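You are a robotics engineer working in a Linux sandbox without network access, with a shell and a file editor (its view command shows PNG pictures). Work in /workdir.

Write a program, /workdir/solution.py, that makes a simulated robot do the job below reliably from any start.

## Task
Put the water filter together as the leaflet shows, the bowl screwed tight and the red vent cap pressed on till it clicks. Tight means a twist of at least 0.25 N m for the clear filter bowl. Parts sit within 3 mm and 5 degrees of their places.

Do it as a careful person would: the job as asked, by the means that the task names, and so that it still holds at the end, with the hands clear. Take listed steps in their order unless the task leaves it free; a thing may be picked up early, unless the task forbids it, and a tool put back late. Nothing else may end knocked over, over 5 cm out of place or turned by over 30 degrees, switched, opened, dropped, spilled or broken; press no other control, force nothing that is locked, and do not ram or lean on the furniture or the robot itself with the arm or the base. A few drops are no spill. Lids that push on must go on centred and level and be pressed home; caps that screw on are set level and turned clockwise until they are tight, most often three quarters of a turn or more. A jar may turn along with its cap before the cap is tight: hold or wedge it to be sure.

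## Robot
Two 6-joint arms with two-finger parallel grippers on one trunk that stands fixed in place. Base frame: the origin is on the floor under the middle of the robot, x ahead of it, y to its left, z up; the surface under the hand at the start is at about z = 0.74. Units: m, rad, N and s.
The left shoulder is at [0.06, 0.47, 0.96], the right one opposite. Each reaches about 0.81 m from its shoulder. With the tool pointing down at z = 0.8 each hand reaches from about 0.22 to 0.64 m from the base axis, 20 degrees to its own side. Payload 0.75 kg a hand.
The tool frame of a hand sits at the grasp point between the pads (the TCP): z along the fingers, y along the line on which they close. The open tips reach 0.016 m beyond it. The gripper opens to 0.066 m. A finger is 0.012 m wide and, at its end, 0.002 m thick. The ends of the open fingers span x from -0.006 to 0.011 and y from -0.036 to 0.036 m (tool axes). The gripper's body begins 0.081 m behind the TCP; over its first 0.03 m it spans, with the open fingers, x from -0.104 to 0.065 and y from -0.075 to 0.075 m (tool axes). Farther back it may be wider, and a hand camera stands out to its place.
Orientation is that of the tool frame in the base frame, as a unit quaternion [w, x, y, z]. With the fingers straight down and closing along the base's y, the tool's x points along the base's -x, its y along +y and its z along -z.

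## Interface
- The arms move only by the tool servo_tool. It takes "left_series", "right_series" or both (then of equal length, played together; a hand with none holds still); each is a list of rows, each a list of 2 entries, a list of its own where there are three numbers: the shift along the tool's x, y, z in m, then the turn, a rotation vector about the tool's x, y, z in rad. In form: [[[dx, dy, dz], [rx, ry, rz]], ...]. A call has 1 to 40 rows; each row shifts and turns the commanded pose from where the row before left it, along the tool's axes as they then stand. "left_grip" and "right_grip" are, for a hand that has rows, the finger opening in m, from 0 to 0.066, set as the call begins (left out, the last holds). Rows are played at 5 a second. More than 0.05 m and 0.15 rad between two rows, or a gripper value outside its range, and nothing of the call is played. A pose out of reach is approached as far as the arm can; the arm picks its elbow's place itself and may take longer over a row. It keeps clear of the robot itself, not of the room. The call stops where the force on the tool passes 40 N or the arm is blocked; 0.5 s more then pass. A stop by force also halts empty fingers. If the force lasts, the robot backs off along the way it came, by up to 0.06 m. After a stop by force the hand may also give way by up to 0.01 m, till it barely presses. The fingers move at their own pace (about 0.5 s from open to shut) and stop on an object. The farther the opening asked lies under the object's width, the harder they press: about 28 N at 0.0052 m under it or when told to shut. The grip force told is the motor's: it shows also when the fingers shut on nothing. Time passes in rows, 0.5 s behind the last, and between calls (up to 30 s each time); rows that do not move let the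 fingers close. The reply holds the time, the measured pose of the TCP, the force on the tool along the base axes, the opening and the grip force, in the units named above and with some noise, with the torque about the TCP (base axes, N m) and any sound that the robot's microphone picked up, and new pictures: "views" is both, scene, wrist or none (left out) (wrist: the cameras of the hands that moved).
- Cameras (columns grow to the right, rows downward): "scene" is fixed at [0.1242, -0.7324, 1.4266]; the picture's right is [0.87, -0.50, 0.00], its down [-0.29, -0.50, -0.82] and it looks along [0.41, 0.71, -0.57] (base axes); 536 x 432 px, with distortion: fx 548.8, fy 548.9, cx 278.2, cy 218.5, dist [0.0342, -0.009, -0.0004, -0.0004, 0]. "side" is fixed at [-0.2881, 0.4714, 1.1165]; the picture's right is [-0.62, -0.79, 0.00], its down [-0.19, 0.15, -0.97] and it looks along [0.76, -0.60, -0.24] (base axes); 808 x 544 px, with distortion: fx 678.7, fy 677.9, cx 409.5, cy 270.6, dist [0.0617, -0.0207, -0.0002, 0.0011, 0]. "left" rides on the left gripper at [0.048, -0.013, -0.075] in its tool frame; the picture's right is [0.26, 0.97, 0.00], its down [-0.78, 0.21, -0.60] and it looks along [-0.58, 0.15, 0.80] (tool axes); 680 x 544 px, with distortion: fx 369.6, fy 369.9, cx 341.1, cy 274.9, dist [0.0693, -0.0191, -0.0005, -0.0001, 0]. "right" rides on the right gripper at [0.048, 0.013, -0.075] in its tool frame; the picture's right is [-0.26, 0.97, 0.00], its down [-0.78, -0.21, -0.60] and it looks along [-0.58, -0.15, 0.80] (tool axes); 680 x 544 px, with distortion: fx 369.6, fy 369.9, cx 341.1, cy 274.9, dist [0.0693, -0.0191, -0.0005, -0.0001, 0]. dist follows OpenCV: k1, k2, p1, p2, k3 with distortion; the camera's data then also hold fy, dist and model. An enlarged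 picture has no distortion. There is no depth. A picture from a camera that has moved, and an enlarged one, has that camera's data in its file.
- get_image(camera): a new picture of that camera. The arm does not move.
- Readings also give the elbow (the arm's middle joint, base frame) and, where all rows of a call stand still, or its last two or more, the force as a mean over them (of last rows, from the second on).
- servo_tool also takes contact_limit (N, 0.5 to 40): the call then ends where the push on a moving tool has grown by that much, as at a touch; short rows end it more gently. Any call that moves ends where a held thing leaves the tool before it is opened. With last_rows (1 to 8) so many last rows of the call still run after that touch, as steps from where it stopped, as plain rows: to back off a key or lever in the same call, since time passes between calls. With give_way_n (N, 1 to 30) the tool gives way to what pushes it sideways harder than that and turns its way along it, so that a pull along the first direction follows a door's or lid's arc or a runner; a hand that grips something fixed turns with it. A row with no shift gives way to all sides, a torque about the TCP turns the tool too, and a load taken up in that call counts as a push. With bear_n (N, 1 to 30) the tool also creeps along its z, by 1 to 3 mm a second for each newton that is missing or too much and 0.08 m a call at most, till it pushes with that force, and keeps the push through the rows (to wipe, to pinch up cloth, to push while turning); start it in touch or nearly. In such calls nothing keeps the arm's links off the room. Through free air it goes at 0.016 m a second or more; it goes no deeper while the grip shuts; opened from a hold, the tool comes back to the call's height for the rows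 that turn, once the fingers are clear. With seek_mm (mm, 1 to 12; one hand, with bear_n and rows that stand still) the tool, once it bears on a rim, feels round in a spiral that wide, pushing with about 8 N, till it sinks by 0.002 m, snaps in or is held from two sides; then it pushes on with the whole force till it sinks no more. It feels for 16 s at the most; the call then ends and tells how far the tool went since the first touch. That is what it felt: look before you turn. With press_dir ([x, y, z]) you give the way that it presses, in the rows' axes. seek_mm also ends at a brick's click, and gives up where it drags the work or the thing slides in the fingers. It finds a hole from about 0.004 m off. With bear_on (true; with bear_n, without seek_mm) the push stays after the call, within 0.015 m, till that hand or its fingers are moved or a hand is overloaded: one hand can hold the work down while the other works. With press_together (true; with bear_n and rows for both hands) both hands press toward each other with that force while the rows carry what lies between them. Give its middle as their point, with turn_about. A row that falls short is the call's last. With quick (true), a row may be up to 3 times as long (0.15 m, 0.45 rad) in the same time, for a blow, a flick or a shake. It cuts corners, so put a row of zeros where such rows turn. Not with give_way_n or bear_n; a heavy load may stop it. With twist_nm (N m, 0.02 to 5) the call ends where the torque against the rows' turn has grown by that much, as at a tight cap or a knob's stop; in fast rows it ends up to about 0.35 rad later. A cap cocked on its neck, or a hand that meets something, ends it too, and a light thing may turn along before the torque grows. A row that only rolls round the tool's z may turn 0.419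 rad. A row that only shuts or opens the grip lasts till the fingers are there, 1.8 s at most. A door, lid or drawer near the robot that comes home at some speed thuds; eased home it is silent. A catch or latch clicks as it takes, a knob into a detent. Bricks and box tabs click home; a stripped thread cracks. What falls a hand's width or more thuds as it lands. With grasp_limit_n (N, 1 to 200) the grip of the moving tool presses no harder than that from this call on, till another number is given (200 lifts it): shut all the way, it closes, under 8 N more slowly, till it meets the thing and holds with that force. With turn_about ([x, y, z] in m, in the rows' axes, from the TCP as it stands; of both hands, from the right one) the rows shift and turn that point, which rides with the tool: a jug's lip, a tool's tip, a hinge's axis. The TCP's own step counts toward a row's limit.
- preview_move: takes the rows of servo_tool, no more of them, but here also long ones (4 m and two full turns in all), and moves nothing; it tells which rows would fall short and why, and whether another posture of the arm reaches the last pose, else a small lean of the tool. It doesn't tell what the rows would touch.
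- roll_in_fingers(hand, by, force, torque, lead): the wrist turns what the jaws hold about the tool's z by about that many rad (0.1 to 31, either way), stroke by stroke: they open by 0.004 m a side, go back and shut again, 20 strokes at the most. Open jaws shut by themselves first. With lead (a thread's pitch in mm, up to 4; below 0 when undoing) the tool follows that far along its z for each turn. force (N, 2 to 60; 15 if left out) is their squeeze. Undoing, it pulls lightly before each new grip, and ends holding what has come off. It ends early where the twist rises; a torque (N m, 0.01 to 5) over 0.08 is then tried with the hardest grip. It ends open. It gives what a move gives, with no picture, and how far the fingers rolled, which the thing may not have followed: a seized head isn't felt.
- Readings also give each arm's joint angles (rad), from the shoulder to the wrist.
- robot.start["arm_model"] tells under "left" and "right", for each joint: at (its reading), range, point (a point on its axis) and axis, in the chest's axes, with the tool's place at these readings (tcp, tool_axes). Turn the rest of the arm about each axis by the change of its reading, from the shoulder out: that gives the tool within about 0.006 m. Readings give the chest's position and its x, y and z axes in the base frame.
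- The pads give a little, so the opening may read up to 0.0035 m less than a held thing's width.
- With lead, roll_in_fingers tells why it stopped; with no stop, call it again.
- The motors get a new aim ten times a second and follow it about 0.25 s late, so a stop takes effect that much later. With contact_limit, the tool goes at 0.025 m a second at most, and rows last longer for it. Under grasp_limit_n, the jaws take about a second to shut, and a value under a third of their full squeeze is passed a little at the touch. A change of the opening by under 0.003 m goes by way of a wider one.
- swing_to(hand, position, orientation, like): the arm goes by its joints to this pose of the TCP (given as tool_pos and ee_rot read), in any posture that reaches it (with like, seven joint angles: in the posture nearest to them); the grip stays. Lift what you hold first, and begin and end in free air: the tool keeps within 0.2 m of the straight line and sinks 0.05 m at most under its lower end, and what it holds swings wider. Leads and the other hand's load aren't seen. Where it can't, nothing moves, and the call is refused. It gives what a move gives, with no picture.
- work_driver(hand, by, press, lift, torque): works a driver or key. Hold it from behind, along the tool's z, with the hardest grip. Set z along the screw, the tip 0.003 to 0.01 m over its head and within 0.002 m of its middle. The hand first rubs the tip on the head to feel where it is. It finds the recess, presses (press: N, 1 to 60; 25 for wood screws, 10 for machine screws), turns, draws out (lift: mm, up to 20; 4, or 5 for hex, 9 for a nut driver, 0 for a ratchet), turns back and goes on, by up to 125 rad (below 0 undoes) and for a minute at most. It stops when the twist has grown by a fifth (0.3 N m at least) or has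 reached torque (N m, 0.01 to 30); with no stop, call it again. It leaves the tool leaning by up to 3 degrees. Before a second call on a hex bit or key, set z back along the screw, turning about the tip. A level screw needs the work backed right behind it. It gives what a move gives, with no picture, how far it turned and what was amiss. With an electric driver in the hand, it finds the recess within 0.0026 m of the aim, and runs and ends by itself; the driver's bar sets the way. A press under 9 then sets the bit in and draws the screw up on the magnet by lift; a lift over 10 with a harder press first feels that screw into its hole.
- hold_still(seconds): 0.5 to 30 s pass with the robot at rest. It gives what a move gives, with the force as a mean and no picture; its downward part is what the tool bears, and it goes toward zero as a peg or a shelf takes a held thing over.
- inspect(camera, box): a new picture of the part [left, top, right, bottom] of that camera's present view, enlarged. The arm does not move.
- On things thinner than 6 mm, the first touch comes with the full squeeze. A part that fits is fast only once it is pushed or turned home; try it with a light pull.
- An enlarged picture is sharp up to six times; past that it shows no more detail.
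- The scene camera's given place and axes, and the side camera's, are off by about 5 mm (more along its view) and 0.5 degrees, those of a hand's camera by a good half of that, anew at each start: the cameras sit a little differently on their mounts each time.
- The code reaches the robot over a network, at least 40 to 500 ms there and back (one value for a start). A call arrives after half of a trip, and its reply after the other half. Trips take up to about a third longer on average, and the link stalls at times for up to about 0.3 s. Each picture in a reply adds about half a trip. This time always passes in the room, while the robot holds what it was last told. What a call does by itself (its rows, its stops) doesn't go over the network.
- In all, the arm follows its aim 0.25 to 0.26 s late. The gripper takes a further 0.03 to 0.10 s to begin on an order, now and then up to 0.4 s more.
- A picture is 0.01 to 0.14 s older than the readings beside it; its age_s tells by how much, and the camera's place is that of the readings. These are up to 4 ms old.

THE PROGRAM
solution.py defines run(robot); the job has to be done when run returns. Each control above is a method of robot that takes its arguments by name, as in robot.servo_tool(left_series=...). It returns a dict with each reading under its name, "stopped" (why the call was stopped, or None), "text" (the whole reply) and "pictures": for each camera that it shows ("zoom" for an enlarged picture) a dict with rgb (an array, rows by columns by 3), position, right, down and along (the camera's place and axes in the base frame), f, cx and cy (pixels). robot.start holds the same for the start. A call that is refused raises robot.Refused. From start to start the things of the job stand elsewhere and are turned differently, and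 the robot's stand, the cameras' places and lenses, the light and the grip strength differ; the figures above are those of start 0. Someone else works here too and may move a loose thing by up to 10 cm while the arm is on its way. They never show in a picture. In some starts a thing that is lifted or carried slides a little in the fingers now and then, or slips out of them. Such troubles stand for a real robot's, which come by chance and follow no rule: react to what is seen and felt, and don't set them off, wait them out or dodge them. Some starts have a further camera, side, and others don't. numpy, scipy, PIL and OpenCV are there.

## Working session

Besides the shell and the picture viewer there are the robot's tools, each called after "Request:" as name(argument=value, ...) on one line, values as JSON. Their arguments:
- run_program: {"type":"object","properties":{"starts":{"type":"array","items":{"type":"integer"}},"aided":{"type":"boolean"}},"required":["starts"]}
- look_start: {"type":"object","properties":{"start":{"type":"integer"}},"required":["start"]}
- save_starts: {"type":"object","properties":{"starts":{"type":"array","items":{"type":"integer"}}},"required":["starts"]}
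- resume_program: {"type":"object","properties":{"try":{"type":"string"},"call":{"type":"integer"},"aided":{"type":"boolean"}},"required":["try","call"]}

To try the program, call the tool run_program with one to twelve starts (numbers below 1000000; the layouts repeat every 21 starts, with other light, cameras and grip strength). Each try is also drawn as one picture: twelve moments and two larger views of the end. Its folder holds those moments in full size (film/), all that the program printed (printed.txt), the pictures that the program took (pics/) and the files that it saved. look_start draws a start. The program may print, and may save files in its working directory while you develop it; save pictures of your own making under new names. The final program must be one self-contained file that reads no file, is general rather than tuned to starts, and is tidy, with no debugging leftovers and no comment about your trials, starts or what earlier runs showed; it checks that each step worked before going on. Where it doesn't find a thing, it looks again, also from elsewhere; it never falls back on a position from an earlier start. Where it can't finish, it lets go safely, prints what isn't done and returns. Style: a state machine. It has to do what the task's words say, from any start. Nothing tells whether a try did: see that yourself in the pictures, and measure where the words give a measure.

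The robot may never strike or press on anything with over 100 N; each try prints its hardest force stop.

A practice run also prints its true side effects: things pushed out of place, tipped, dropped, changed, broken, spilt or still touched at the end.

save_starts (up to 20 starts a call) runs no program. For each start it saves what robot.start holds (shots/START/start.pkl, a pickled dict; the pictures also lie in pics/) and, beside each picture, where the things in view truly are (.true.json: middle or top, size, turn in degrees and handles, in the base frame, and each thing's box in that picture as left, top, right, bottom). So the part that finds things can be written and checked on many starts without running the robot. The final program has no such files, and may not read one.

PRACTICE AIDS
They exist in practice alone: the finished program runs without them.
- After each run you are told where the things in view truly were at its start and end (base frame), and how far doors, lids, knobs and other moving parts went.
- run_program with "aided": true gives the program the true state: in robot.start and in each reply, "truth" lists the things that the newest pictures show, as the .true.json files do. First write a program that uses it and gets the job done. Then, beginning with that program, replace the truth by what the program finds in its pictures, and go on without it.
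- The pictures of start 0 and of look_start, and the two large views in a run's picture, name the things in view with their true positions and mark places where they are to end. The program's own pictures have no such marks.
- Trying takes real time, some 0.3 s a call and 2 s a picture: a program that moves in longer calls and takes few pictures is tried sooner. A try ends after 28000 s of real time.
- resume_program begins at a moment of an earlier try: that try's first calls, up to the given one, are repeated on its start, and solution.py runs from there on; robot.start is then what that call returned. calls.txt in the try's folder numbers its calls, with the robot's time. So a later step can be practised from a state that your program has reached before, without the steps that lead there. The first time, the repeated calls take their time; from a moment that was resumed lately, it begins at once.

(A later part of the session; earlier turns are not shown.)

```bash
cd /workdir && cat src/7_job.py | sed -n 1,290p
```

```text
# ---------------------------------------------------------------- the job

# Where else a hand's camera looks for a missing thing: x, y to its own side, z, azimuth and lean.
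LOOKOUTS = [(0.28, 0.20, 1.02, 0, -15), (0.44, 0.30, 0.99, -65, 10), (0.30, 0.34, 1.0, 20, 0), (0.40, 0.14, 1.02, -10, 5)]
MOVED_ON_TABLE = np.array([0.0, 0.0, 0.0, 0.008, 0.008, 0.0])
SLID_IN_HAND = np.array([0.12, 0.12, 1e-4, 0.003, 0.003, 0.005])
LEFT_ON_HEAD = np.array([0.03, 0.03, 1e-4, 0.001, 0.001, 0.003])
TIGHT_TWIST, AIMED_TWIST = 0.25, 0.38
MOST_SETBACKS = 14


class Job:
    """The state machine. Each state is a method that does one step, checks it and returns the next state."""

    def __init__(self, robot):
        self.cell = Cell(robot)
        self.scene = self.cell.scene
        self.to_do = list(PARTS)
        self.plan = NO_PLAN
        self.pickup = self.taken = None
        self.turned = self.twist = 0.0

    def run(self):
        state, setbacks = self.begin, 0
        while state:
            try:
                state = state()
            except (Trouble, self.cell.robot.Refused) as trouble:
                print("Setback: %s." % trouble)
                setbacks += 1
                state = self.recover if setbacks < MOST_SETBACKS else self.give_up

    # -------- what the states share

    @property
    def arm(self):
        return self.cell.arms[self.plan.hand]

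    @property
    def tool(self):
        return self.scene.pose_of(self.plan.hand)

    @property
    def title(self):
        return SHAPES[self.plan.name].title

    def holds_part(self):
        width = HOLDS[self.plan.name].width
        return abs(self.arm.opening - width) < min(0.5 * width, 0.005)

    def is_loaded(self):
        name, hand = self.plan.name, self.plan.hand
        return name in self.scene.anchors and self.scene.parent(name) == hand and self.holds_part()

    def snapped(self):
        """Whether the cap was heard to snap on, and has not been heard to pop off since."""
        heard = " ".join(self.cell.sounds)
        return max(heard.rfind("snap"), heard.rfind("click")) > heard.rfind("pop")

    def above_head(self, height):
        return apply(self.scene.pose_of("head"), height * UP)

    def on_head(self, name):
        """The pose of a part in the head's frame."""
        return inverse(self.scene.pose_of("head")) @ self.scene.pose_of(name)

    def stands_at(self, name, height):
        frame = self.on_head(name)
        return norm(frame[:3, 3] - height * UP) < 2.5 * MM and tilt_of(frame) < 4 * DEG

    def carrying(self, foot, azimuth=None):
        """The tool's pose that stands the held part upright with its foot at a point."""
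        local = self.scene.local(self.plan.name)
        rotation = leaning(self.plan.place_azimuth if azimuth is None else azimuth, self.plan.lean)
        rotation = turn_between(rotation @ local[:3, 2], self.scene.pose_of("head")[:3, 2]) @ rotation
        return pose(rotation, foot - rotation @ local[:3, 3])

    def over_head(self, height, back=0.0):
        return self.carrying(self.above_head(height) - back * heading(self.plan.place_azimuth))

    def hover(self, height, tolerance):
        self.cell.settle(self.plan.hand, self.over_head(height), tolerance, self.scene.local(self.plan.name)[:3, 3])

    def find_bearings(self, view):
        """Refine where a view's camera is from the assembly in it."""
        fitted = [name for name in PARTS if name not in self.to_do]
        for name in ["head"] + (["bowl"] if "bowl" in fitted else fitted[1:]):
            self.scene.observe(view, name, surprise=4.0)
        return view

    def own_view(self):
        return self.find_bearings(self.cell.look(self.plan.hand))

    def close_views(self, cameras, name):
        """Enlarged views of the assembly and a part, from those of the cameras that have both in sight."""
        points = np.vstack([apply(self.scene.pose_of(thing), skin(thing)) for thing in ("head", name)])
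        views = [self.cell.close_up(camera, points) for camera in cameras]
        return [self.find_bearings(view) for view in views if view]

    def side_views(self):
        return self.close_views([other_hand(self.plan.hand)], self.plan.name)

    def see_load(self, from_side=False):
        """Check that the part is still held, and see how it sits in the fingers. Returns whether it was seen."""
        name, hand = self.plan.name, self.plan.hand
        views = [self.own_view()]
        if not self.holds_part():
            raise Trouble("the %s has slipped out of the fingers" % self.title)
        self.scene.loosen(name, 0.25 * IN_HAND)
        seen = self.scene.track(views[0], name, SLID_IN_HAND)
        if from_side or not seen:
            views += self.side_views()
            seen = any([self.scene.track(view, name, SLID_IN_HAND) for view in views[1:]]) or seen
        pad = MM * np.array(HOLDS[name].pad) * [1, self.plan.side, 1]
        frames = [about(pad, about_y(pivot * DEG)) @ self.taken @ pose(None, -slide * SHAPES[name].height * UP)
                  for pivot in (0, -18, 18, -36, 36) for slide in (0.0, 0.15, 0.3, 0.45)]
        return seen or self.scene.recognise(views, name, frames, SLID_IN_HAND, hand)

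    def look_at_load(self, from_side=False):
        """Make sure that the part still sits well enough in the fingers to be fitted."""
        if not self.see_load(from_side):
            raise Trouble("the %s is not seen where it was taken" % self.title)
        slip = inverse(self.taken) @ self.scene.local(self.plan.name)
        held = HOLDS[self.plan.name].height * MM * UP
        if tilt_of(slip) > 14 * DEG or norm(apply(slip, held) - held) > 0.009:
            raise Trouble("the %s has slid in the fingers" % self.title)

    def let_go(self, frame, sigma, parent=None):
        """Open the fingers, note where the part was left, and draw the hand back."""
        name = self.plan.name
        self.arm.follow([self.arm.joints], **{self.plan.hand + "_grip": HOLDS[name].opening})
        self.arm.grip(HOLDS[name].opening)
        self.scene.put(name, frame, sigma, parent)
        self.cell.move_freely(self.plan.hand, backed(self.tool, 0.08 if name == "bowl" else 0.06))

    def take_in(self, views):
        """Bring the head and the loose parts up to date with some views. Returns what is missing."""
        for name in ["head"] + self.to_do:
            known = name in self.scene.anchors
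            if known and (any([self.scene.observe(view, name) for view in views]) or name == "head"):
                continue
            last_seen = self.scene.pose_of(name) if known else None
            if find_upright(self.scene, views, name):
                for view in views:
                    self.scene.observe(view, name)
            elif known:
                self.scene.put(name, last_seen, ON_TABLE)
        return [name for name in ["head"] + self.to_do if name not in self.scene.anchors]

    # -------- finding and choosing

    def begin(self):
        for hand in HANDS:
            self.cell.park(hand)
        views = self.cell.first_views + [self.cell.look(hand) for hand in HANDS]
        find_leaflet(self.scene, views)
        return self.search if self.take_in(views) else self.choose

    def survey(self):
        self.plan = NO_PLAN
        return self.search if self.take_in(self.cell.look_all()) else self.choose

    def search(self):
        """Look from other places until nothing is missing."""
        for (x, y, z, azimuth, lean), hand in product(LOOKOUTS, HANDS):
            arm = self.cell.arms[hand]
            goal = pose(leaning(arm.side * azimuth * DEG, lean * DEG), [x, arm.side * y, z])
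            self.cell.park(other_hand(hand))
            if strain(arm, goal) < np.inf and Room(self.scene, hand, WIDE_OPEN).clearance(goal) > 0.02:
                self.cell.travel(hand, goal, WIDE_OPEN)
                if not self.take_in([self.cell.look(hand), self.cell.look("scene")]):
                    break
        for name in ("head", self.to_do[0]):
            if name not in self.scene.anchors:
                raise Trouble("the %s is not to be seen" % SHAPES[name].title)
        return self.choose

    def choose(self):
        name = self.to_do[0]
        if name == "ring" and round_a_pipe(self.scene):
            return self.examine_ring
        self.plan = plan_next(self.scene, self.to_do)
        if self.plan is NO_PLAN:
            self.scene.forget(name)
            raise Trouble("no hand can get at the %s" % SHAPES[name].title)
        return self.approach

    def examine_ring(self):
        """Look closely at a ring that seems chained to a pipe. Only force would get it off."""
        if not any([self.scene.observe(view, "ring") for view in self.close_views(self.cell.casts, "ring")]):
            self.scene.forget("ring")
            raise Trouble("the ring is not where it seemed to be")
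        if not round_a_pipe(self.scene):
            return self.choose
        print("The seal ring lies round a pipe that is fixed at both ends, and cannot be taken off it.")
        return self.give_up

    # -------- taking and carrying

    def approach(self):
        """Bring the open fingers round the part, looking at it on the way."""
        name, hand = self.plan.name, self.plan.hand
        self.pickup = self.scene.pose_of(name)[:3, 3]

        def grasp():
            return holding(name, self.scene.pose_of(name)[:3, 3], self.plan.pick_azimuth, self.plan.lean, self.plan.side)

        def look():
            if not self.scene.track(self.own_view(), name, MOVED_ON_TABLE):
                self.scene.forget(name)
                raise Trouble("the %s is not where it was" % self.title)
            if norm(self.scene.pose_of(name)[:3, 3] - self.pickup) > 0.015:
                raise Trouble("the %s stands elsewhere than was planned for" % self.title)

        self.cell.park(other_hand(hand))
        self.cell.travel(hand, standing_off(name, grasp(), self.plan.steep), HOLDS[name].opening)
        self.scene.loosen(name, 0.15 * MOVED_ON_TABLE)
        look()
        self.cell.settle(hand, backed(grasp(), 0.085 if name == "bowl" else 0.03, self.plan.steep), 2 * MM)
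        look()
        self.cell.settle(hand, grasp(), 1.3 * MM)
        return self.lift

    def lift(self):
        name, hand = self.plan.name, self.plan.hand
        self.arm.grip(0.0)
        self.cell.sounds.clear()
        if not self.holds_part():
            raise Trouble("the fingers did not close on the %s" % self.title)
        self.taken = inverse(self.tool) @ self.scene.pose_of(name)
        self.scene.put(name, self.taken, IN_HAND * [1, 1, 1, 2, 2, 2] if name == "ring" else IN_HAND, hand)
        self.cell.move_freely(hand, shifted(self.tool, 0.03 * UP))
        self.look_at_load()
        return self.carry if self.plan.spot is None else self.set_down

    def set_down(self):
        """Stand the held part on its spot on the table."""
        name, hand, spot = self.plan.name, self.plan.hand, self.plan.spot
        if norm(self.scene.pose_of(name)[:3, 3] - spot) > 0.035:
            self.cell.travel(hand, self.carrying(spot + 0.03 * UP))
            self.see_load()
        if self.scene.pose_of(name)[2, 3] > TABLE_Z + 0.01:
            self.cell.settle(hand, self.carrying(spot + 0.008 * UP), 2 * MM)
        self.cell.move(hand, shifted(self.carrying(spot - 0.002 * UP), self.arm.bias), step=0.003)
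        self.let_go(pose(None, [*self.scene.pose_of(name)[:2, 3], TABLE_Z]), 0.3 * ON_TABLE)
        if not self.scene.track(self.cell.look(hand), name, MOVED_ON_TABLE):
            self.scene.forget(name)
        return self.survey

    def carry(self):
        """Bring the held part over the assembly, and line it up by what the hands' cameras see of both."""
        top = ENTRIES[self.plan.name]
        self.cell.travel(self.plan.hand, self.over_head(top + 0.014, 0.07))
        self.look_at_load()
        self.hover(top + 0.012, 2 * MM)
        self.look_at_load(from_side=True)
        return {"ring": self.fit_ring, "bowl": self.fit_bowl, "cap": self.fit_cap}.get(self.plan.name, self.fit_cartridge)

    # -------- fitting

    def enter(self, top, depth, needed):
        """Lower the held part over something that ends at a height.

        Each landing on the rim rules out a patch of places for the opening; the next try aims at the likeliest one left.
        """
        name, hand = self.plan.name, self.plan.hand
        axes = about_z(self.plan.place_azimuth)[:, :2]
        offsets = MM * np.stack(np.meshgrid(*[np.arange(-4, 4.1, 0.25)] * 2), -1)
        belief = (1 + ((offsets / [1.2 * MM, 0.8 * MM]) ** 2).sum(-1) / 4) ** -3
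        self.hover(top + 0.006, 0.9 * MM)
        for _ in range(14):
            aim = offsets.reshape(-1, 2)[cv2.GaussianBlur(belief, (0, 0), 3).argmax()]
            shift = self.arm.bias + axes @ aim
            self.cell.move(hand, shifted(self.over_head(top + 0.01), shift), shifted(self.over_head(top - depth), shift), step=0.003)
            self.look_at_load(from_side=True)
            landed = axes.T @ (self.scene.pose_of(name)[:3, 3] - self.above_head(top))
            if self.on_head(name)[2, 3] < top - needed and norm(landed) < (1.2 * MM if name == "ring" else 4 * MM):
                return
            belief *= 1 - 0.85 * np.exp(-(np.linalg.norm(offsets - landed, axis=-1) / MM) ** 4)
            self.arm.bias = np.clip(self.arm.bias + 0.4 * axes @ (aim - landed), -5 * MM, 5 * MM)
        raise Trouble("the %s does not go on" % self.title)

    def leave_on_head(self, height):
        self.let_go(pose(None, height * UP), LEFT_ON_HEAD, "head")

    def seen_at(self, height):
        """Whether the hands' cameras show the part level on the head at a height. If so, it is noted there."""
        name = self.plan.name
```

```bash
cd /workdir && cat src/7_job.py | sed -n 291,540p
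```

```text
        views = [self.own_view()] + self.side_views()
        if not any([self.scene.observe(view, name) for view in views]) or not self.stands_at(name, height):
            return False
        self.scene.put(name, pose(None, height * UP), ON_HEAD, "head")
        return True

    def fit_ring(self):
        """The finger inside the ring cannot follow it down the neck, so the ring slides the rest of the way."""
        self.hover(NECK_TOP + 0.01, 1.5 * MM)
        self.look_at_load(from_side=True)
        self.enter(NECK_TOP, 0.002, 0.0)
        self.leave_on_head(SEATS["ring"])
        return self.check

    def fit_cartridge(self):
        seat = SEATS[self.plan.name]
        self.enter(TUBE_TOP, 0.009, 0.0035)
        self.cell.move(self.plan.hand, shifted(self.over_head(seat - 0.002), self.arm.bias), step=0.006)
        self.leave_on_head(seat)
        return self.check

    def fit_bowl(self):
        self.hover(TUBE_TOP - 0.002, 1.2 * MM)
        self.hover(NECK_TOP + 0.012, 1.5 * MM)
        self.look_at_load(from_side=True)
        self.enter(NECK_TOP, 0.009, 0.004)
        self.turned = self.twist = 0.0
        self.leave_on_head(THREAD_START)
        if not self.seen_at(THREAD_START):
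            raise Trouble("the bowl does not sit level on the neck")
        return self.screw

    def round_bowl(self, azimuth):
        """The tool's pose with the fingers round the bowl, as deep as that has been screwed."""
        height = max(THREAD_START - THREAD_PITCH * self.turned / (2 * np.pi), SEATS["bowl"])
        return turning(self.above_head(height), azimuth, self.plan.lean)

    def reach_round_bowl(self, plan):
        """Bring the open fingers round the bowl on its neck. Strokes go from the pick to the place azimuth."""
        if plan is NO_PLAN:
            raise Trouble("no hand can turn the bowl")
        self.plan = plan
        goal = self.round_bowl((plan.pick_azimuth + plan.place_azimuth) / 2)
        if self.cell.miss(plan.hand, goal) > 0.03:
            self.cell.park(other_hand(plan.hand))
            self.cell.travel(plan.hand, backed(goal, 0.075), WIDE_OPEN)
            self.scene.observe(self.own_view(), "bowl", surprise=4.0)
        self.cell.settle(plan.hand, self.round_bowl((plan.pick_azimuth + plan.place_azimuth) / 2), 2 * MM)

    def grip_bowl(self):
        """Swing the open fingers back to where a stroke begins, and shut them. Returns the tool's pose."""
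        first = self.plan.pick_azimuth
        azimuth = first - wrap(first - np.arctan2(*self.tool[1::-1, 2]))
        swing = np.linspace(azimuth, first, int(abs(first - azimuth) / (6 * DEG)) + 2)
        if not self.arm.synced:
            self.arm.sync()
        self.cell.sweep(self.plan.hand, [self.round_bowl(azimuth) for azimuth in swing])
        self.arm.grip(0.0)
        if not self.holds_part():
            raise Trouble("the fingers did not close on the bowl")
        return self.tool

    def turn_bowl(self, start, angles, sink=0.0, **options):
        """Turn the gripping hand clockwise from a pose, through some angles. Returns by how much it fell short."""
        before = self.tool
        goals = [shifted(about(self.above_head(0.0), about_z(-angle)) @ start, -sink * ramp(angle, 0, 25 * DEG) * UP) for angle in angles]
        self.cell.sweep(self.plan.hand, goals, **options)
        self.turned -= turn_vector(self.tool[:3, :3] @ before[:3, :3].T)[2]
        return turn_vector(self.tool[:3, :3] @ goals[-1][:3, :3].T)[2]

    def release_bowl(self):
        self.arm.push(0.0, **{self.plan.hand + "_grip": WIDE_OPEN})

    def screw(self):
        """Turn the bowl stroke by stroke, until it resists or is near the end of its thread."""
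        self.reach_round_bowl(plan_strokes(self.scene, 1.0, np.pi))
        short = 0.0
        while short < 2 * DEG and self.turned < THREAD_LENGTH - 20 * DEG:
            angle = min(self.plan.pick_azimuth - self.plan.place_azimuth, THREAD_LENGTH - 12 * DEG - self.turned)
            angles = np.linspace(0, angle, round(angle / (4 * DEG)) + 1)[1:]
            short = self.turn_bowl(self.grip_bowl(), angles, sink=0.003, twist_nm=AIMED_TWIST)
            self.release_bowl()
        return self.tighten

    def tighten(self):
        """Turn on in small steps. The soft joints act as a spring: how far the hand falls short measures the twist."""
        self.reach_round_bowl(plan_strokes(self.scene, 12.0, 45 * DEG))
        for _ in range(8):
            start, twists = self.grip_bowl(), [0.0]
            for angle in np.arange(4 * DEG, self.plan.pick_azimuth - self.plan.place_azimuth, 4 * DEG):
                short = self.turn_bowl(start, [angle - 2 * DEG, angle])
                if not self.arm.synced:
                    break
                twists.append(short / self.arm.give())
                self.twist = max(self.twist, np.mean(twists[-2:]))
                if self.twist > AIMED_TWIST:
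                    break
            self.release_bowl()
            if self.twist > AIMED_TWIST:
                break
            if max(twists) < 0.5 * TIGHT_TWIST and self.turned < THREAD_LENGTH - 20 * DEG:
                return self.screw
        if self.twist < TIGHT_TWIST:
            raise Trouble("the bowl turns without getting tight")
        self.leave_on_head(SEATS["bowl"])
        return self.check

    def press_cap(self):
        """Press harder and harder, until the cap clicks."""
        for force in (5, 8, 12, 16, 21):
            if not self.snapped():
                self.arm.push(force)

    def fit_cap(self):
        self.enter(ENTRIES["cap"], 0.007, 0.003)
        if not self.snapped():
            self.cell.move(self.plan.hand, shifted(self.over_head(SEATS["cap"] - 0.002), self.arm.bias), step=0.003)
        self.press_cap()
        self.arm.push(1.0, **{self.plan.hand + "_grip": HOLDS["cap"].opening})
        self.leave_on_head(SEATS["cap"])
        return self.check

    def check(self):
        """See that the part just left on the head is at home."""
        if not self.seen_at(SEATS[self.plan.name]):
            raise Trouble("the %s is not seen in its place" % self.title)
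        return self.tick_off

    def tick_off(self):
        if self.plan.name == "cap" and not self.snapped():
            raise Trouble("the cap has not clicked on")
        self.to_do.remove(self.plan.name)
        print("Fitted: %s." % self.title)
        self.plan = NO_PLAN
        return self.survey if self.to_do else self.finish

    # -------- setbacks and the end

    def recover(self):
        """Choose a way on, by where the part of the failed step is."""
        name, hand = self.plan.name, self.plan.hand
        if hand is None:
            return self.survey
        parent = self.scene.parent(name) if name in self.scene.anchors else None
        if parent and norm(self.scene.pose_of(name)[:3, 3] - self.pickup) > 0.05:
            self.scene.mishaps.append((hand, self.above_head(0.0), self.plan.place_azimuth))
        else:
            self.scene.mishaps.append((hand, self.pickup, self.plan.pick_azimuth))
        if self.is_loaded():
            return self.put_back
        if parent == hand:
            self.scene.forget(name)
        self.withdraw()
        return self.review if parent and name == self.to_do[0] else self.survey

    def withdraw(self):
        """Open the fingers, and take the hand up and away."""
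        hand = self.plan.hand
        self.arm.push(0.0, **{hand + "_grip": max(HOLDS[self.plan.name].opening, min(self.arm.opening, WIDE_OPEN))})
        self.cell.move(hand, backed(self.tool, 0.03, steep=True))
        self.cell.park(hand)

    def put_back(self):
        """Take the held part clear of the assembly and choose a spot to put it down, so as to take it afresh."""
        name, hand = self.plan.name, self.plan.hand
        x, y, z = self.on_head(name)[:3, 3]
        if np.hypot(x, y) < 0.03:
            self.cell.move_freely(hand, shifted(self.tool, max(ENTRIES[name] + 0.015 - z, 0.005) * UP), step=0.006)
        foot = self.scene.pose_of(name)[:3, 3]
        if foot[2] < TABLE_Z + 0.035:
            options = [(0.0, self.plan.pick_azimuth, np.append(foot[:2], TABLE_Z))]
        else:
            room = Room(self.scene, hand, HOLDS[name].opening, other_arm=False)
            options = [(*best_azimuth(room, lambda azimuth: [self.carrying(spot + rise * UP, azimuth) for rise in (0, 0.03)], spot), spot)
                       for spot in free_spots(self.scene, name)]
        cost, azimuth, spot = min([(np.inf, None, None)] + options, key=lambda option: option[0])
        if cost == np.inf:
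            raise Trouble("there is no place to put the %s down" % self.title)
        self.plan = replace(self.plan, place_azimuth=azimuth, spot=spot)
        return self.set_down

    def review(self):
        """See whether the part that was let go or lost is on the head, and whether it is at home there."""
        name = self.plan.name
        self.scene.put(name, pose(None, ENTRIES[name] * UP), LEFT_ON_HEAD, "head")
        self.cell.park(other_hand(self.plan.hand))
        views = self.close_views(self.cell.casts, name)
        highest = NECK_TOP if name in ("ring", "bowl") else ENTRIES[name]
        frames = [pose(None, height * UP) for height in np.arange(SEATS[name], highest + 0.004, 0.005)]
        if not self.scene.recognise(views, name, frames, LEFT_ON_HEAD * [2, 2, 1, 2, 2, 1], "head"):
            self.scene.forget(name)
            return self.survey
        if self.stands_at(name, SEATS[name]) and {"bowl": self.twist >= TIGHT_TWIST, "cap": self.snapped()}.get(name, True):
            self.scene.put(name, pose(None, SEATS[name] * UP), ON_HEAD, "head")
            return self.tick_off
        if name != "bowl":
            return self.press_home
        self.turned = max(THREAD_START - self.on_head(name)[2, 3] - 1.5 * MM, 0.0) / THREAD_PITCH * 2 * np.pi
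        self.twist = 0.0
        return self.screw

    def press_home(self):
        """Push a part that has stuck on its way down with both fingertips."""
        name = self.plan.name
        plan = plan_press(self.scene, name)
        if plan is NO_PLAN:
            raise Trouble("no hand can press the %s down" % self.title)
        self.plan = plan
        frame = self.on_head(name)
        clear = max(frame[2, 3] + SHAPES[name].radius * np.sin(tilt_of(frame)), NECK_TOP - SHAPES[name].height) + 0.008

        def over(height):
            return pressing(name, self.above_head(height), plan.place_azimuth, plan.lean)

        self.cell.park(other_hand(plan.hand))
        self.cell.travel(plan.hand, over(clear + 0.012), PRESS_OPENINGS[name])
        self.own_view()
        self.cell.settle(plan.hand, over(clear), 0.8 * MM, FINGERTIP)
        self.cell.move(plan.hand, shifted(over(SEATS[name] - 0.002), self.arm.bias), step=0.003)
        if name == "cap":
            self.press_cap()
        elif self.cell.miss(plan.hand, over(SEATS[name]), FINGERTIP) > 2 * MM:
            self.arm.push(10.0)
            self.cell.move(plan.hand, shifted(over(SEATS[name] - 0.002), self.arm.bias), step=0.003)
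        self.scene.put(name, pose(None, SEATS[name] * UP), LEFT_ON_HEAD, "head")
        self.cell.move_freely(plan.hand, over(clear), step=0.006)
        self.cell.move_freely(plan.hand, backed(self.tool, 0.05))
        return self.check

    def finish(self):
        for hand in HANDS:
            self.cell.park(hand)
        print("The filter is put together.")

    def give_up(self):
        """Put down what is held, take the hands away and tell what is left."""
        with suppress(Trouble, self.cell.robot.Refused):
            if self.is_loaded():
                self.put_back()
                self.set_down()
        with suppress(Trouble, self.cell.robot.Refused):
            if self.plan.hand:
                self.withdraw()
        print("Not done: %s." % (", ".join(SHAPES[name].title for name in self.to_do) or "taking the hands away"))


def run(robot):
    Job(robot).run()
```

```bash
cd /workdir && cat src/2_vision.py src/3_scene.py | head -c 29500
```

```text
# ---------------------------------------------------------------- pictures

TABLE_TINT = np.array([0.07, 0.0, -0.13])
WORK_AREA = (0.22, 0.80, -0.56, 0.56)


def sample(image, pixels):
    grid = np.ascontiguousarray(pixels.reshape(len(pixels), -1, 2), np.float32)
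    values = cv2.remap(image, grid, None, cv2.INTER_LINEAR, borderMode=cv2.BORDER_REPLICATE)
    return values.reshape(pixels.shape[:-1] + image.shape[2:])


def table_grid(step, area=WORK_AREA):
    x, y = np.meshgrid(np.arange(area[0], area[1], step), np.arange(area[2], area[3], step), indexing="ij")
    return np.column_stack([x.ravel(), y.ravel(), np.full(x.size, TABLE_Z)])


def tint(rgb):
    """Red and blue against green, as logarithms."""
    logs = np.log(np.maximum(rgb, 0.0) + 6.0)
    return logs[..., 0] - logs[..., 1], logs[..., 2] - logs[..., 1]


def balanced(raw, cast):
    """A picture with a colour cast taken out. A burnt-out channel counts as at least as strong as in the table's colour."""
    rgb = raw * np.exp(-cast)
    return (rgb + ramp(raw, 238, 250) * np.maximum(raw[..., 1:2] * np.exp(TABLE_TINT) - rgb, 0.0)).astype(np.float32)


class View:
    """A picture with its camera. The camera's colour cast is told from the table, once enough of that is in sight."""

    def __init__(self, camera, picture, joints=None, cast=None):
        self.camera, self.joints = camera, joints
        raw = np.asarray(picture["rgb"], np.float32)
        self.size = np.array(raw.shape[1::-1])
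        u, _, vt = np.linalg.svd(np.column_stack([picture[key] for key in ("right", "down", "along")]))
        self.read_pose = pose(u @ vt, picture["position"])
        self.focal = np.array([picture["f"], picture.get("fy", picture["f"])], float)
        self.centre = np.array([picture["cx"], picture["cy"]], float)
        self.dist = np.asarray(picture.get("dist", np.zeros(5)), float)
        self.cast = self.table_cast(raw) if cast is None else cast
        self.rgb = raw if self.cast is None else balanced(raw, self.cast)
        self.white = max(float(np.percentile(self.rgb[::4, ::4].max(2), 80)), 60.0)
        self.maps = {}

    def table_cast(self, raw):
        """Where a channel burns out on much of the table, its true strength shows in the rest."""
        pixels = self.pixels(apply(inverse(self.read_pose), table_grid(0.007, (0.28, 0.58, -0.4, 0.4))))
        colours = sample(raw, pixels)[self.contains(pixels)]
        if len(colours) < 400:
            return None
        colours = colours[colours[:, 1] >= 0.55 * np.percentile(colours[:, 1], 85)]
        ratios = np.log((colours + 1) / (colours[:, 1:2] + 1))
        burnt = ((colours > 245) & (colours[:, 1:2] < 215)).mean(0)
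        return np.array([np.quantile(ratio, 0.5 + 0.48 * share) for ratio, share in zip(ratios.T, burnt)]) - TABLE_TINT

    def pixels(self, points):
        """Project points that are given in the camera's frame."""
        depth = np.maximum(points[..., 2], 0.005)
        x, y = points[..., 0] / depth, points[..., 1] / depth
        k1, k2, p1, p2, k3 = self.dist
        r2 = np.minimum(x * x + y * y, 2.0)
        scale = 1 + r2 * (k1 + r2 * (k2 + r2 * k3))
        u = x * scale + 2 * p1 * x * y + p2 * (r2 + 2 * x * x)
        v = y * scale + p1 * (r2 + 2 * y * y) + 2 * p2 * x * y
        return np.stack([u, v], -1) * self.focal + self.centre

    def contains(self, pixels, margin=0.0):
        return ((pixels >= margin) & (pixels <= self.size - 1 - margin)).all(-1)

    def likeness(self, colour, rgb):
        red, blue = tint(rgb)
        light = rgb.max(-1) / self.white
        if colour == "blue":
            return ramp(blue - 0.5 * red, 0.17, 0.31)
        if colour == "yellow":
            return ramp(-blue, 0.35, 0.6) * ramp(red, -0.05, 0.1) * ramp(-red, -0.7, -0.5)
        if colour == "green":
            return ramp(-red - np.maximum(blue, 0), 0.1, 0.25) * ramp(-blue, -0.1, 0.0)
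        if colour == "red":
            return ramp(red, 0.36, 0.58) * ramp(blue, -0.7, -0.5)
        if colour == "table":
            return ramp(-np.hypot(red - TABLE_TINT[0], blue - TABLE_TINT[2]), -0.095, -0.05)
        grey = ramp(-np.hypot(red, blue), -0.45, -0.3)
        if colour == "black":
            return ramp(-light, -0.42, -0.3) * grey
        return ramp(light, 0.35, 0.5) * grey

    def colour_map(self, colour):
        if colour not in self.maps:
            smooth = cv2.GaussianBlur(self.rgb, (0, 0), 2.0 if colour == "table" else 0.6)
            self.maps[colour] = self.likeness(colour, smooth).astype(np.float32)
        return self.maps[colour]


@dataclass
class Outline:
    """Samples along the visible outline of a piece, with outward normals and the width of printed stripes."""
    colour: str
    points: np.ndarray
    pixels: np.ndarray
    normals: np.ndarray
    stripe: float


def hull(points):
    """The convex outline of points in a camera's frame: their order, and their directions."""
    flat = points[:, :2] / np.maximum(points[:, 2:], 0.005)
    order = cv2.convexHull((flat * 1000).astype(np.float32), returnPoints=False)[:, 0]
    return order, flat[order]


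def depth_within(polygon, flat):
    edge = np.roll(polygon, -1, 0) - polygon
    length = np.linalg.norm(edge, axis=1)
    real = length > 1e-6
    inward = np.column_stack([-edge[real, 1], edge[real, 0]]) / length[real, None]
    return (flat @ inward.T - (polygon[real] * inward).sum(1)).min(1)


def trace_piece(view, piece, placed):
    order, flat = hull(apply(placed, piece.points))
    order, flat = np.append(order, order[0]), np.vstack([flat, flat[:1]])
    along = np.append(0, np.cumsum(np.linalg.norm(np.diff(flat, axis=0), axis=1))) * view.focal[0]
    count = int(np.clip(along[-1] / 4.0, 30, 300))
    at = (np.arange(count) + 0.5) * along[-1] / count
    index = np.searchsorted(along, at) - 1
    share = (at - along[index]) / (along[index + 1] - along[index])
    step = piece.points[order[index + 1]] - piece.points[order[index]]
    points = piece.points[order[index]] + share[:, None] * step
    pixels = view.pixels(apply(placed, points))
    tangent = view.pixels(apply(placed, points + 0.01 * step)) - pixels
    tangent /= np.linalg.norm(tangent, axis=1, keepdims=True) + 1e-12
    return points, pixels, tangent[:, ::-1] * ([-1, 1] if piece.hole else [1, -1])


def trace(view, pieces, placed, others=(), masks=()):
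    """The visible outlines of pieces. Others are (piece, pose) pairs that may hide them; masks always do."""
    around = [(piece, placed) for piece in pieces] + list(others)
    hulls = [hull(apply(frame, piece.points))[1] for piece, frame in around]
    outlines = []
    for piece in pieces:
        if piece.colour is None or apply(placed, piece.points)[:, 2].min() < 0.01:
            continue
        points, pixels, normals = trace_piece(view, piece, placed)
        seen = apply(placed, points)
        flat = seen[:, :2] / seen[:, 2:]
        keep = view.contains(pixels, 5)
        for mask in masks:
            keep &= depth_within(mask, flat) * view.focal[0] < -3
        for (other, frame), polygon in zip(around, hulls):
            own = other in pieces
            if other is piece or not keep.any():
                continue
            inside = depth_within(polygon, flat) * view.focal[0]
            if other.hole:
                if piece.hole and own:
                    keep &= inside > 0
            elif other.colour == piece.colour and not (own and piece.hole):
                keep &= inside < -2
            elif other.planes is not None and (own or other.colour != "glass") and (inside > 0).any():
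                back = inverse(frame)
                keep &= ~other.hides(back[:3, 3], apply(back, seen))
        if keep.sum() >= 3:
            stripe = 2 * MM * view.focal[0] / seen[:, 2].mean() if piece.colour in ("yellow", "green") else 0.0
            outlines.append(Outline(piece.colour, points[keep], pixels[keep], normals[keep], stripe))
    return outlines


def find_edges(view, outline, reach):
    """For each sample, how far along its normal the colour ends, and how clearly."""
    step = max(0.5, reach / 16)
    stripe = int(outline.stripe / step / 2)
    span = int(reach / step) + int(np.ceil(4.0 / step)) + 2 * stripe + 1
    offsets = np.arange(-span, span + 1) * step
    normals = outline.normals[:, None, None]
    grid = (outline.pixels[:, None, None] + offsets[:, None, None] * normals
            + np.array([-1.3, 0, 1.3])[:, None] * normals[..., ::-1] * [1, -1])
    kernel = cv2.getGaussianKernel(9, max(0.7 / step, 0.6))
    profile = cv2.sepFilter2D(sample(view.rgb, grid).mean(2), -1, kernel, np.ones(1), borderType=cv2.BORDER_REPLICATE)
    slope = np.linalg.norm(np.gradient(profile, axis=1), axis=2) / step
    gap = max(round(2.5 / step), 1)
    if outline.colour == "glass":
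        red, blue = tint(profile)
        quality = ramp(np.roll(blue - red, gap, 1) - np.roll(blue - red, -gap, 1), 0.005, 0.04) * slope / (slope + 2)
        quality *= 1 - np.roll(view.likeness("blue", profile), gap, 1)
    elif outline.colour == "steel":
        quality = slope / (slope + 8)
    else:
        like = maximum_filter1d(view.likeness(outline.colour, profile), 2 * stripe + 1, axis=1)
        beyond = np.roll(like, -gap - stripe, 1) * (0.4 if outline.colour == "white" else 1.0)
        quality = np.roll(like, gap + stripe, 1) * (1 - beyond) * slope / (slope + 4)
    quality *= (slope >= np.roll(slope, 1, 1)) & (slope > np.roll(slope, -1, 1)) & (np.abs(offsets) <= reach)
    best = (quality * np.exp(-0.7 * (offsets / reach) ** 2)).argmax(1).clip(1, len(offsets) - 2)
    rows = np.arange(len(best))
    before, peak, after = (slope[rows, best + k] for k in (-1, 0, 1))
    fraction = 0.5 * (before - after) / np.minimum(before - 2 * peak + after, -1e-6)
    weight = quality[rows, best]
    return offsets[best] + step * fraction.clip(-0.5, 0.5), np.where(weight > 0.2, weight, 0.0)


def best_shift(view, outlines, reach):
    """The shift in the picture that lays the outlines best round their colours."""
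    steps = np.linspace(-reach, reach, 2 * int(min(reach / 1.5, 25)) + 1)
    shifts = np.stack(np.meshgrid(steps, steps), -1).reshape(-1, 1, 2)
    gap = max(steps[1] - steps[0], 2.0)
    score = -0.5 * np.linalg.norm(shifts[:, 0], axis=1) / reach
    for outline in outlines:
        if outline.colour not in ("white", "glass", "steel"):
            image = view.colour_map(outline.colour)
            inner = sample(image, outline.pixels - gap * outline.normals + shifts)
            outer = sample(image, outline.pixels + gap * outline.normals + shifts)
            score += (inner * (1 - outer)).sum(1)
    return shifts[score.argmax(), 0]


@dataclass
class Fit:
    change: np.ndarray
    covariance: np.ndarray
    support: float
    count: int
    surprise: float


def slopes(function, at):
    value = function(at)
    return value, np.stack([(function(at + 1e-6 * e) - value) / 1e-6 for e in np.eye(len(at))], -1)


def fit_outline(view, outlines_at, placed, prior):
    """Refine a body's pose in the camera's frame. The change and its prior are in the body's frame."""
    change = np.zeros(6)
    outlines = outlines_at(placed)
    if sum(len(o.points) for o in outlines) < 12:
        return None
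    points = np.concatenate([o.points for o in outlines])
    _, motion = slopes(lambda c: view.pixels(apply(placed @ nudge(c), points)), change)
    mean = motion.mean(0)
    spread = np.sqrt(np.trace(mean @ prior @ mean.T))
    if spread > 2.5:
        shift = best_shift(view, outlines, min(3 * spread + 3, 150))
        change = prior @ mean.T @ np.linalg.solve(mean @ prior @ mean.T + np.eye(2), shift)
    widest = np.sqrt(np.einsum("nij,jk,nik->n", motion, prior, motion).max())
    size = np.ptp(np.concatenate([o.pixels for o in outlines]), axis=0).max()
    first = np.clip(min(2.5 * widest, 0.15 * size), 3, 30)
    information = np.linalg.inv(prior)
    for reach in np.append(np.geomspace(first, 2.5, 3 + int(first / 5)), 2.5):
        outlines = outlines_at(placed @ nudge(change))
        if not outlines:
            return None
        points, pixels, normals = (np.concatenate([getattr(o, key) for o in outlines])
                                   for key in ("points", "pixels", "normals"))
        offset, weight = np.concatenate([find_edges(view, o, reach) for o in outlines], axis=1)
        edges = pixels + offset[:, None] * normals
        miss, jacobian = slopes(lambda c: ((view.pixels(apply(placed @ nudge(c), points)) - edges) * normals).sum(1), change)
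        step = np.zeros(6)
        for scale in np.geomspace(reach, max(reach / 3, 1.0), 6):
            trust = weight / (1 + ((miss + jacobian @ step) / scale) ** 2) ** 2 / scale ** 2
            total = jacobian.T @ (jacobian * trust[:, None]) + information
            step = -np.linalg.solve(total, jacobian.T @ (trust * miss) + information @ change)
        change = change + step
    good = (weight > 0) & (np.abs(miss + jacobian @ step) < 1.3)
    plain = np.concatenate([np.full(len(o.points), o.colour not in ("glass", "steel")) for o in outlines])
    counted = good | plain if plain.sum() >= 12 else np.ones(len(good), bool)
    return Fit(change, np.linalg.inv(total), good.sum() / counted.sum(), int(good.sum()),
               float(np.sqrt(change @ information @ change)))


# ---------------------------------------------------------------- what is where

ON_TABLE = np.array([0.001, 0.001, 1e-4, 0.008, 0.008, 0.0001])
IN_HAND = np.array([0.04, 0.04, 1e-4, 0.001, 0.001, 0.001])
ON_HEAD = np.array([0.003, 0.003, 1e-4, 0.0003, 0.0003, 0.0004])
FIT_NOISE = np.array([0.002, 0.002, 0.002, 0.00015, 0.00015, 0.00015])
SIZE_DOUBT = {"ring": 0.04, "cap": 0.02}
CAMERA_SHAKE = np.array([0.0008, 0.0008, 0.0008, 0.0002, 0.0002, 0.0002])


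class Scene:
    """One Gaussian estimate of the things' poses and of the errors of the arms and cameras.

    Each block of six numbers is a small rotation and shift, or six joint offsets.
    """

    def __init__(self, arms):
        self.arms = arms
        sigmas = {}
        for hand in HANDS:
            sigmas[hand, "base"] = [0.010] * 3 + [0.006] * 3
            sigmas[hand, "joints"] = [0.012] * 3 + [0.03] * 3
            sigmas[hand, "mount"] = [0.015] * 3 + [0.003] * 3
            sigmas[hand, "fingers"] = [0.004] * 3 + [0.002, 0.002, 0.003]
        for camera in ("scene", "side"):
            sigmas[camera, "mount"] = [0.007] * 3 + [0.004, 0.004, 0.008]
        for name in SHAPES:
            sigmas[name] = ON_TABLE
        sigmas["shake"] = CAMERA_SHAKE
        self.blocks = {key: np.arange(6 * i, 6 * i + 6) for i, key in enumerate(sigmas)}
        self.state = np.zeros(6 * len(sigmas))
        self.covariance = np.diag(np.concatenate(list(sigmas.values())) ** 2)
        self.anchors = {}
        self.mishaps = []
        self.shaken_view = None

    def put(self, name, frame, sigma, parent=None):
        """Start a thing's estimate afresh: in the room, on another thing or in a hand."""
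        self.anchors[name] = parent, frame
        self.reset(name, sigma)

    def reset(self, key, sigma):
        index = self.blocks[key]
        self.state[index] = 0.0
        self.covariance[index, :] = self.covariance[:, index] = 0.0
        self.covariance[index, index] = np.square(sigma)

    def copy(self):
        other = copy.copy(self)
        other.state, other.covariance, other.anchors = self.state.copy(), self.covariance.copy(), dict(self.anchors)
        return other

    def forget(self, name):
        self.anchors.pop(name, None)

    def loosen(self, key, sigma):
        index = self.blocks[key]
        self.covariance[index, index] += np.square(sigma)

    def parent(self, name):
        return self.anchors[name][0]

    def local(self, name):
        return self.anchors[name][1] @ nudge(self.state[self.blocks[name]])

    def arm_error(self, hand, joints, state):
        error = about(np.array([0.5, 0.0, 0.8]), turn(state[self.blocks[hand, "base"]][:3]))
        error[:3, 3] += state[self.blocks[hand, "base"]][3:]
        _, points, axes = self.arms[hand].chain(joints)
        for point, axis, offset in zip(points, axes, state[self.blocks[hand, "joints"]]):
            error = error @ about(point, turn(axis * offset))
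        return error

    def camera_pose(self, view, state=None):
        state = self.state if state is None else state
        mounted = view.read_pose @ nudge(state[self.blocks[view.camera, "mount"]]) @ nudge(state[self.blocks["shake"]])
        if view.camera in HANDS:
            return self.arm_error(view.camera, view.joints, state) @ mounted
        return mounted

    def tool_error(self, hand, state):
        camera = self.arms[hand].camera
        return (camera @ nudge(state[self.blocks[hand, "mount"]]) @ inverse(camera)
                @ nudge(state[self.blocks[hand, "fingers"]]))

    def pose_of(self, name, state=None):
        """The true pose of a thing, or of a hand's tool."""
        state = self.state if state is None else state
        if name in HANDS:
            arm = self.arms[name]
            return self.arm_error(name, arm.joints, state) @ arm.tool @ self.tool_error(name, state)
        parent, frame = self.anchors[name]
        frame = frame @ nudge(state[self.blocks[name]])
        return frame if parent is None else self.pose_of(parent, state) @ frame

    def tool_at(self, hand, joints):
        return self.arm_error(hand, joints, self.state) @ self.arms[hand].chain(joints)[0] @ self.tool_error(hand, self.state)

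    def reading_for(self, hand, goal, near):
        """The joint angles that read so when the tool is truly at the goal, or None."""
        joints = near
        tool_error = inverse(self.tool_error(hand, self.state))
        for _ in range(3):
            joints = self.arms[hand].solve(inverse(self.arm_error(hand, joints, self.state)) @ goal @ tool_error, near)
        return joints

    def relative(self, view, name, state):
        """The pose of a thing in the frame of the camera that took the view."""
        hand = view.camera
        if hand in HANDS and (name == hand or (name not in HANDS and self.parent(name) == hand)):
            tool = inverse(self.arms[hand].camera) @ nudge(state[self.blocks[hand, "fingers"]])
            return tool if name == hand else tool @ self.anchors[name][1] @ nudge(state[self.blocks[name]])
        return inverse(self.camera_pose(view, state)) @ self.pose_of(name, state)

    def involved(self, view, name):
        owners = {view.camera, "shake"}
        while name is not None:
            owners.add(name)
            name = None if name in HANDS else self.parent(name)
        return np.concatenate([index for key, index in self.blocks.items() if key in owners or key[0] in owners])

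    def finger_masks(self, view):
        if view.camera not in HANDS:
            return []
        tool = self.relative(view, view.camera, self.state)
        gap = self.arms[view.camera].opening
        return [hull(apply(tool, finger(side, gap, True)))[1] for side in (-1, 1)]

    def surroundings(self, view, name):
        bodies = {other: SHAPES[other].pieces for other in self.anchors if other != name}
        bodies.update({hand: hand_pieces(hand, round(self.arms[hand].opening / MM)) for hand in HANDS if hand != view.camera})
        others = []
        for other, pieces in bodies.items():
            frame = self.relative(view, other, self.state)
            others += [(piece, frame) for piece in pieces if apply(frame, piece.points)[:, 2].min() > 0.005]
        return others

    def measure(self, view, name, pieces=None):
        """Fit a thing's outline in a view. Returns the fit, and what accept() needs, or None."""
        if view is not self.shaken_view:
            self.reset("shake", CAMERA_SHAKE)
            self.shaken_view = view
        index = self.involved(view, name)
        placed = self.relative(view, name, self.state)
        back = inverse(placed)

        def moved(values):
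            state = self.state.copy()
            state[index] = values
            step = back @ self.relative(view, name, state)
            skew = (step - step.T) / 2
            return np.array([skew[2, 1], skew[0, 2], skew[1, 0], *step[:3, 3]])

        pieces = pieces or (BOWL_ON_HEAD if (name, self.parent(name)) == ("bowl", "head") else SHAPES[name].pieces)
        others, masks = [], []
        if name not in HANDS:
            others, masks = self.surroundings(view, name), self.finger_masks(view)
        if not trace(view, pieces, placed, others, masks):
            return None
        link = slopes(moved, self.state[index])[1]
        prior = link @ self.covariance[np.ix_(index, index)] @ link.T + np.diag(FIT_NOISE ** 2)
        if name not in HANDS and self.parent(name) in HANDS:
            depth = SIZE_DOUBT.get(name, 0.01) * back[:3, 3]
            prior[3:, 3:] += np.outer(depth, depth)
        fit = fit_outline(view, lambda frame: trace(view, pieces, frame, others, masks), placed, prior)
        return fit and (fit, self.covariance[:, index] @ link.T @ np.linalg.inv(prior), prior)

    def accept(self, fit, gain, prior):
        self.state += gain @ fit.change
        self.covariance -= gain @ (prior - fit.covariance) @ gain.T
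        self.covariance = (self.covariance + self.covariance.T) / 2

    def observe(self, view, name, pieces=None, surprise=5.5):
        """Take in a view of a thing, if its outline is there as expected. Returns the share of it that is, or zero."""
        result = self.measure(view, name, pieces)
        support = 0.35 if name in HANDS else 0.45 if name == "cap" else 0.55
        if result and result[0].support >= support and result[0].count >= 14 and result[0].surprise < surprise:
            self.accept(*result)
            return result[0].support
        return 0.0

    def track(self, view, name, slack):
        """Take in a view of a thing that may have moved by about the slack since it was last seen."""
        if self.observe(view, name, surprise=3.5):
            return True
        before = self.covariance.copy()
        self.loosen(name, slack)
        if self.observe(view, name):
            return True
        self.covariance = before
        return False

    def recognise(self, views, name, frames, sigma, parent):
        """Find a thing near one of several poses, and take it in there. If none fits, nothing changes."""
        best = 0.0, None
        for frame in frames:
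            trial = self.copy()
            trial.put(name, frame, sigma, parent)
            score = sum(max(trial.observe(view, name) - 0.45, 0.0) for view in views)
            best = max(best, (score, trial), key=lambda option: option[0])
        if best[0] < 0.15:
            return False
        vars(self).update(vars(best[1]))
        return True

    def observe_fingers(self, view):
        tips = [Piece(finger(side, self.arms[view.camera].opening, False), "black") for side in (-1, 1)]
        return self.observe(view, view.camera, tips)


def probe_points(name, places, eye):
    """For a thing stood at each place: points that show its colour, and points just clear of it."""
    shape = SHAPES[name]
    toward = (eye - places) * [1, 1, 0]
    toward /= np.linalg.norm(toward, axis=1, keepdims=True) + 1e-9
    r, h = shape.radius / MM, shape.height / MM

    def arc(radius, height, first, last, count):
        return [(radius * np.cos(a), radius * np.sin(a), height) for a in np.linspace(first, last, count) * DEG]

    if name == "head":
        inner = arc(33, 26, 0, 330, 12) + arc(33, 8, -60, 60, 3) + arc(20, 48, -90, 90, 5)
        outer = arc(80, 0, -75, 75, 6) + arc(75, 30, 90, 270, 8)
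    elif name == "ring":
        inner = arc(27.6, 4, 0, 340, 18)
        outer = arc(39, 0, -75, 75, 6) + arc(39, 8, 105, 255, 6) + arc(12, 4, 0, 300, 6)
    elif name == "bowl":
        inner = arc(29.5, 7, -70, 70, 9)
        outer = arc(38, 0, -90, 90, 7) + arc(29, 32, -50, 50, 5)
    else:
        inner = arc(0.7 * r, 0.2 * h, -90, 90, 5) + arc(0.7 * r, 0.85 * h, 0, 300, 6)
        outer = arc(r + 7, 0, -90, 90, 5) + arc(r + 7, h, 90, 270, 5)
    axes = np.stack([toward, np.cross(UP, toward), np.broadcast_to(UP, toward.shape)], 1)
    return [places[:, None] + MM * np.array(points) @ axes for points in (inner, outer)]


def likely_places(scene, view, name):
    """The places on the table where a view most looks like the thing standing upright."""
    image = view.colour_map(SHAPES[name].colour).copy()
    covers = scene.finger_masks(view)
    for other in {"leaflet", "head"} & set(scene.anchors) - {name}:
        if other == "leaflet" or name == "bowl":
            frame = scene.relative(view, other, scene.state)
            covers += [hull(apply(frame, piece.points))[1] for piece in SHAPES[other].pieces]
    for polygon in covers:
        corners = view.pixels(np.column_stack([polygon, np.ones(len(polygon))]))
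        cv2.fillConvexPoly(image, corners.clip(-30000, 30000).astype(np.int32), 0.0)
    camera = scene.camera_pose(view)
    places = table_grid(0.006 if name == "head" else 0.0035)
    places = places[view.contains(view.pixels(apply(inverse(camera), places)))]
    if not len(places):
        return []
    scores = []
    for some in np.array_split(places, len(places) // 10000 + 1):
        inner, outer = (view.pixels(apply(inverse(camera), points)) for points in probe_points(name, some, camera[:3, 3]))
        scores.append((sample(image, inner) * view.contains(inner)).mean(1) - sample(image, outer).mean(1))
    score = np.concatenate(scores)
    found = []
    while len(found) < 4 and score.max() > 0.3:
        found.append((float(score.max()), places[score.argmax()]))
        score[np.linalg.norm(places - found[-1][1], axis=1) < 0.03] = 0.0
    return found


def stands_free(scene, name, place):
    """Whether a thing could stand at a place, given the leaflet and the head."""
    if "leaflet" in scene.anchors:
        x, y, _ = apply(inverse(scene.pose_of("leaflet")), place)
        if x > 0 and abs(y) < LEAFLET_WIDTH / 2:
            return False
    if name != "head" and "head" in scene.anchors:
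        return norm(place - scene.pose_of("head")[:3, 3]) > 0.03 + SHAPES[name].radius
    return True


def find_upright(scene, views, name):
    """Look for a thing anywhere on the table, and take it into the scene if its outline fits."""
    scene.forget(name)
    trials = []
    for view in views:
        for score, place in likely_places(scene, view, name):
            if not stands_free(scene, name, place):
                continue
            for yaw in np.arange(-75, 90, 30) * DEG if name == "head" else [0.0]:
                sigma = np.array([1e-4, 1e-4, 0.25, 0.006, 0.006, 1e-4]) if name == "head" else ON_TABLE * [1, 1, 1, 0.4, 0.4, 1]
                scene.put(name, pose(turn(yaw * UP), place), sigma)
                result = scene.measure(view, name)
                if result and result[0].support > 0.55 and result[0].count >= 14:
                    trials.append((result[0].support + score, view, scene.local(name), sigma))
                scene.forget(name)
    if not trials:
        return False
    _, view, frame, sigma = max(trials, key=lambda trial: trial[0])
    scene.put(name, frame, sigma)
    result = scene.measure(view, name)
    scene.put(name, frame @ nudge(result[0].change * [0, 0, 1, 1, 1, 0]), sigma * [1, 1, 0.3, 6, 6, 1])
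    if not scene.observe(view, name):
        scene.forget(name)
    return name in scene.anchors


def find_leaflet(scene, views):
    """Place the leaflet so that the table's colour ends at its foot and sides, in all views."""
    across = np.linspace(-0.2, 0.2, 15)
    slope = np.array([LEAFLET_LEAN, 0, SHAPES["leaflet"].height])
    face = np.array([share * slope + [0, y, 0] for share in (0.02, 0.05, 0.2, 0.5) for y in across])
    clear = np.array([[x, y, 0] for x in (-0.008, -0.02) for y in across]
                     + [share * slope + [0, y, 0] for share in (0.0, 0.05, 0.1, 0.2) for y in (-0.222, 0.222, -0.235, 0.235)])

    def scores(options):
        cos, sin = np.cos(options[:, 2:]), np.sin(options[:, 2:])
        total = np.zeros(len(options))
        for view in views:
            back = inverse(scene.camera_pose(view))
            light = 1 - view.colour_map("black")
            image = (2 * view.colour_map("table") - 1) * light
            for points, sign in ((face, -1), (clear, 1)):
                x, y, z = points.T
                room = np.stack([options[:, :1] + cos * x - sin * y, options[:, 1:2] + sin * x + cos * y,
                                 np.broadcast_to(TABLE_Z + z, (len(options), len(z)))], -1)
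                pixels = view.pixels(apply(back, room))
                total += sign * (sample(image, pixels) * view.contains(pixels)).mean(1)
        return total

    def lattice(*axes):
        return np.stack(np.meshgrid(*axes), -1).reshape(-1, 3)

    options = lattice(np.arange(0.42, 0.8, 0.015), np.arange(-0.5, 0.51, 0.04), np.arange(-72, 73, 6) * DEG)
    best = options[scores(options).argmax()]
    for size in (1.0, 0.4):
        steps = np.linspace(-size, size, 11)
        options = best + lattice(0.02 * steps, 0.05 * steps, 6 * DEG * steps)
        best = options[scores(options).argmax()]
    scene.put("leaflet", pose(turn(best[2] * UP), [best[0], best[1], TABLE_Z]), ON_TABLE)
```

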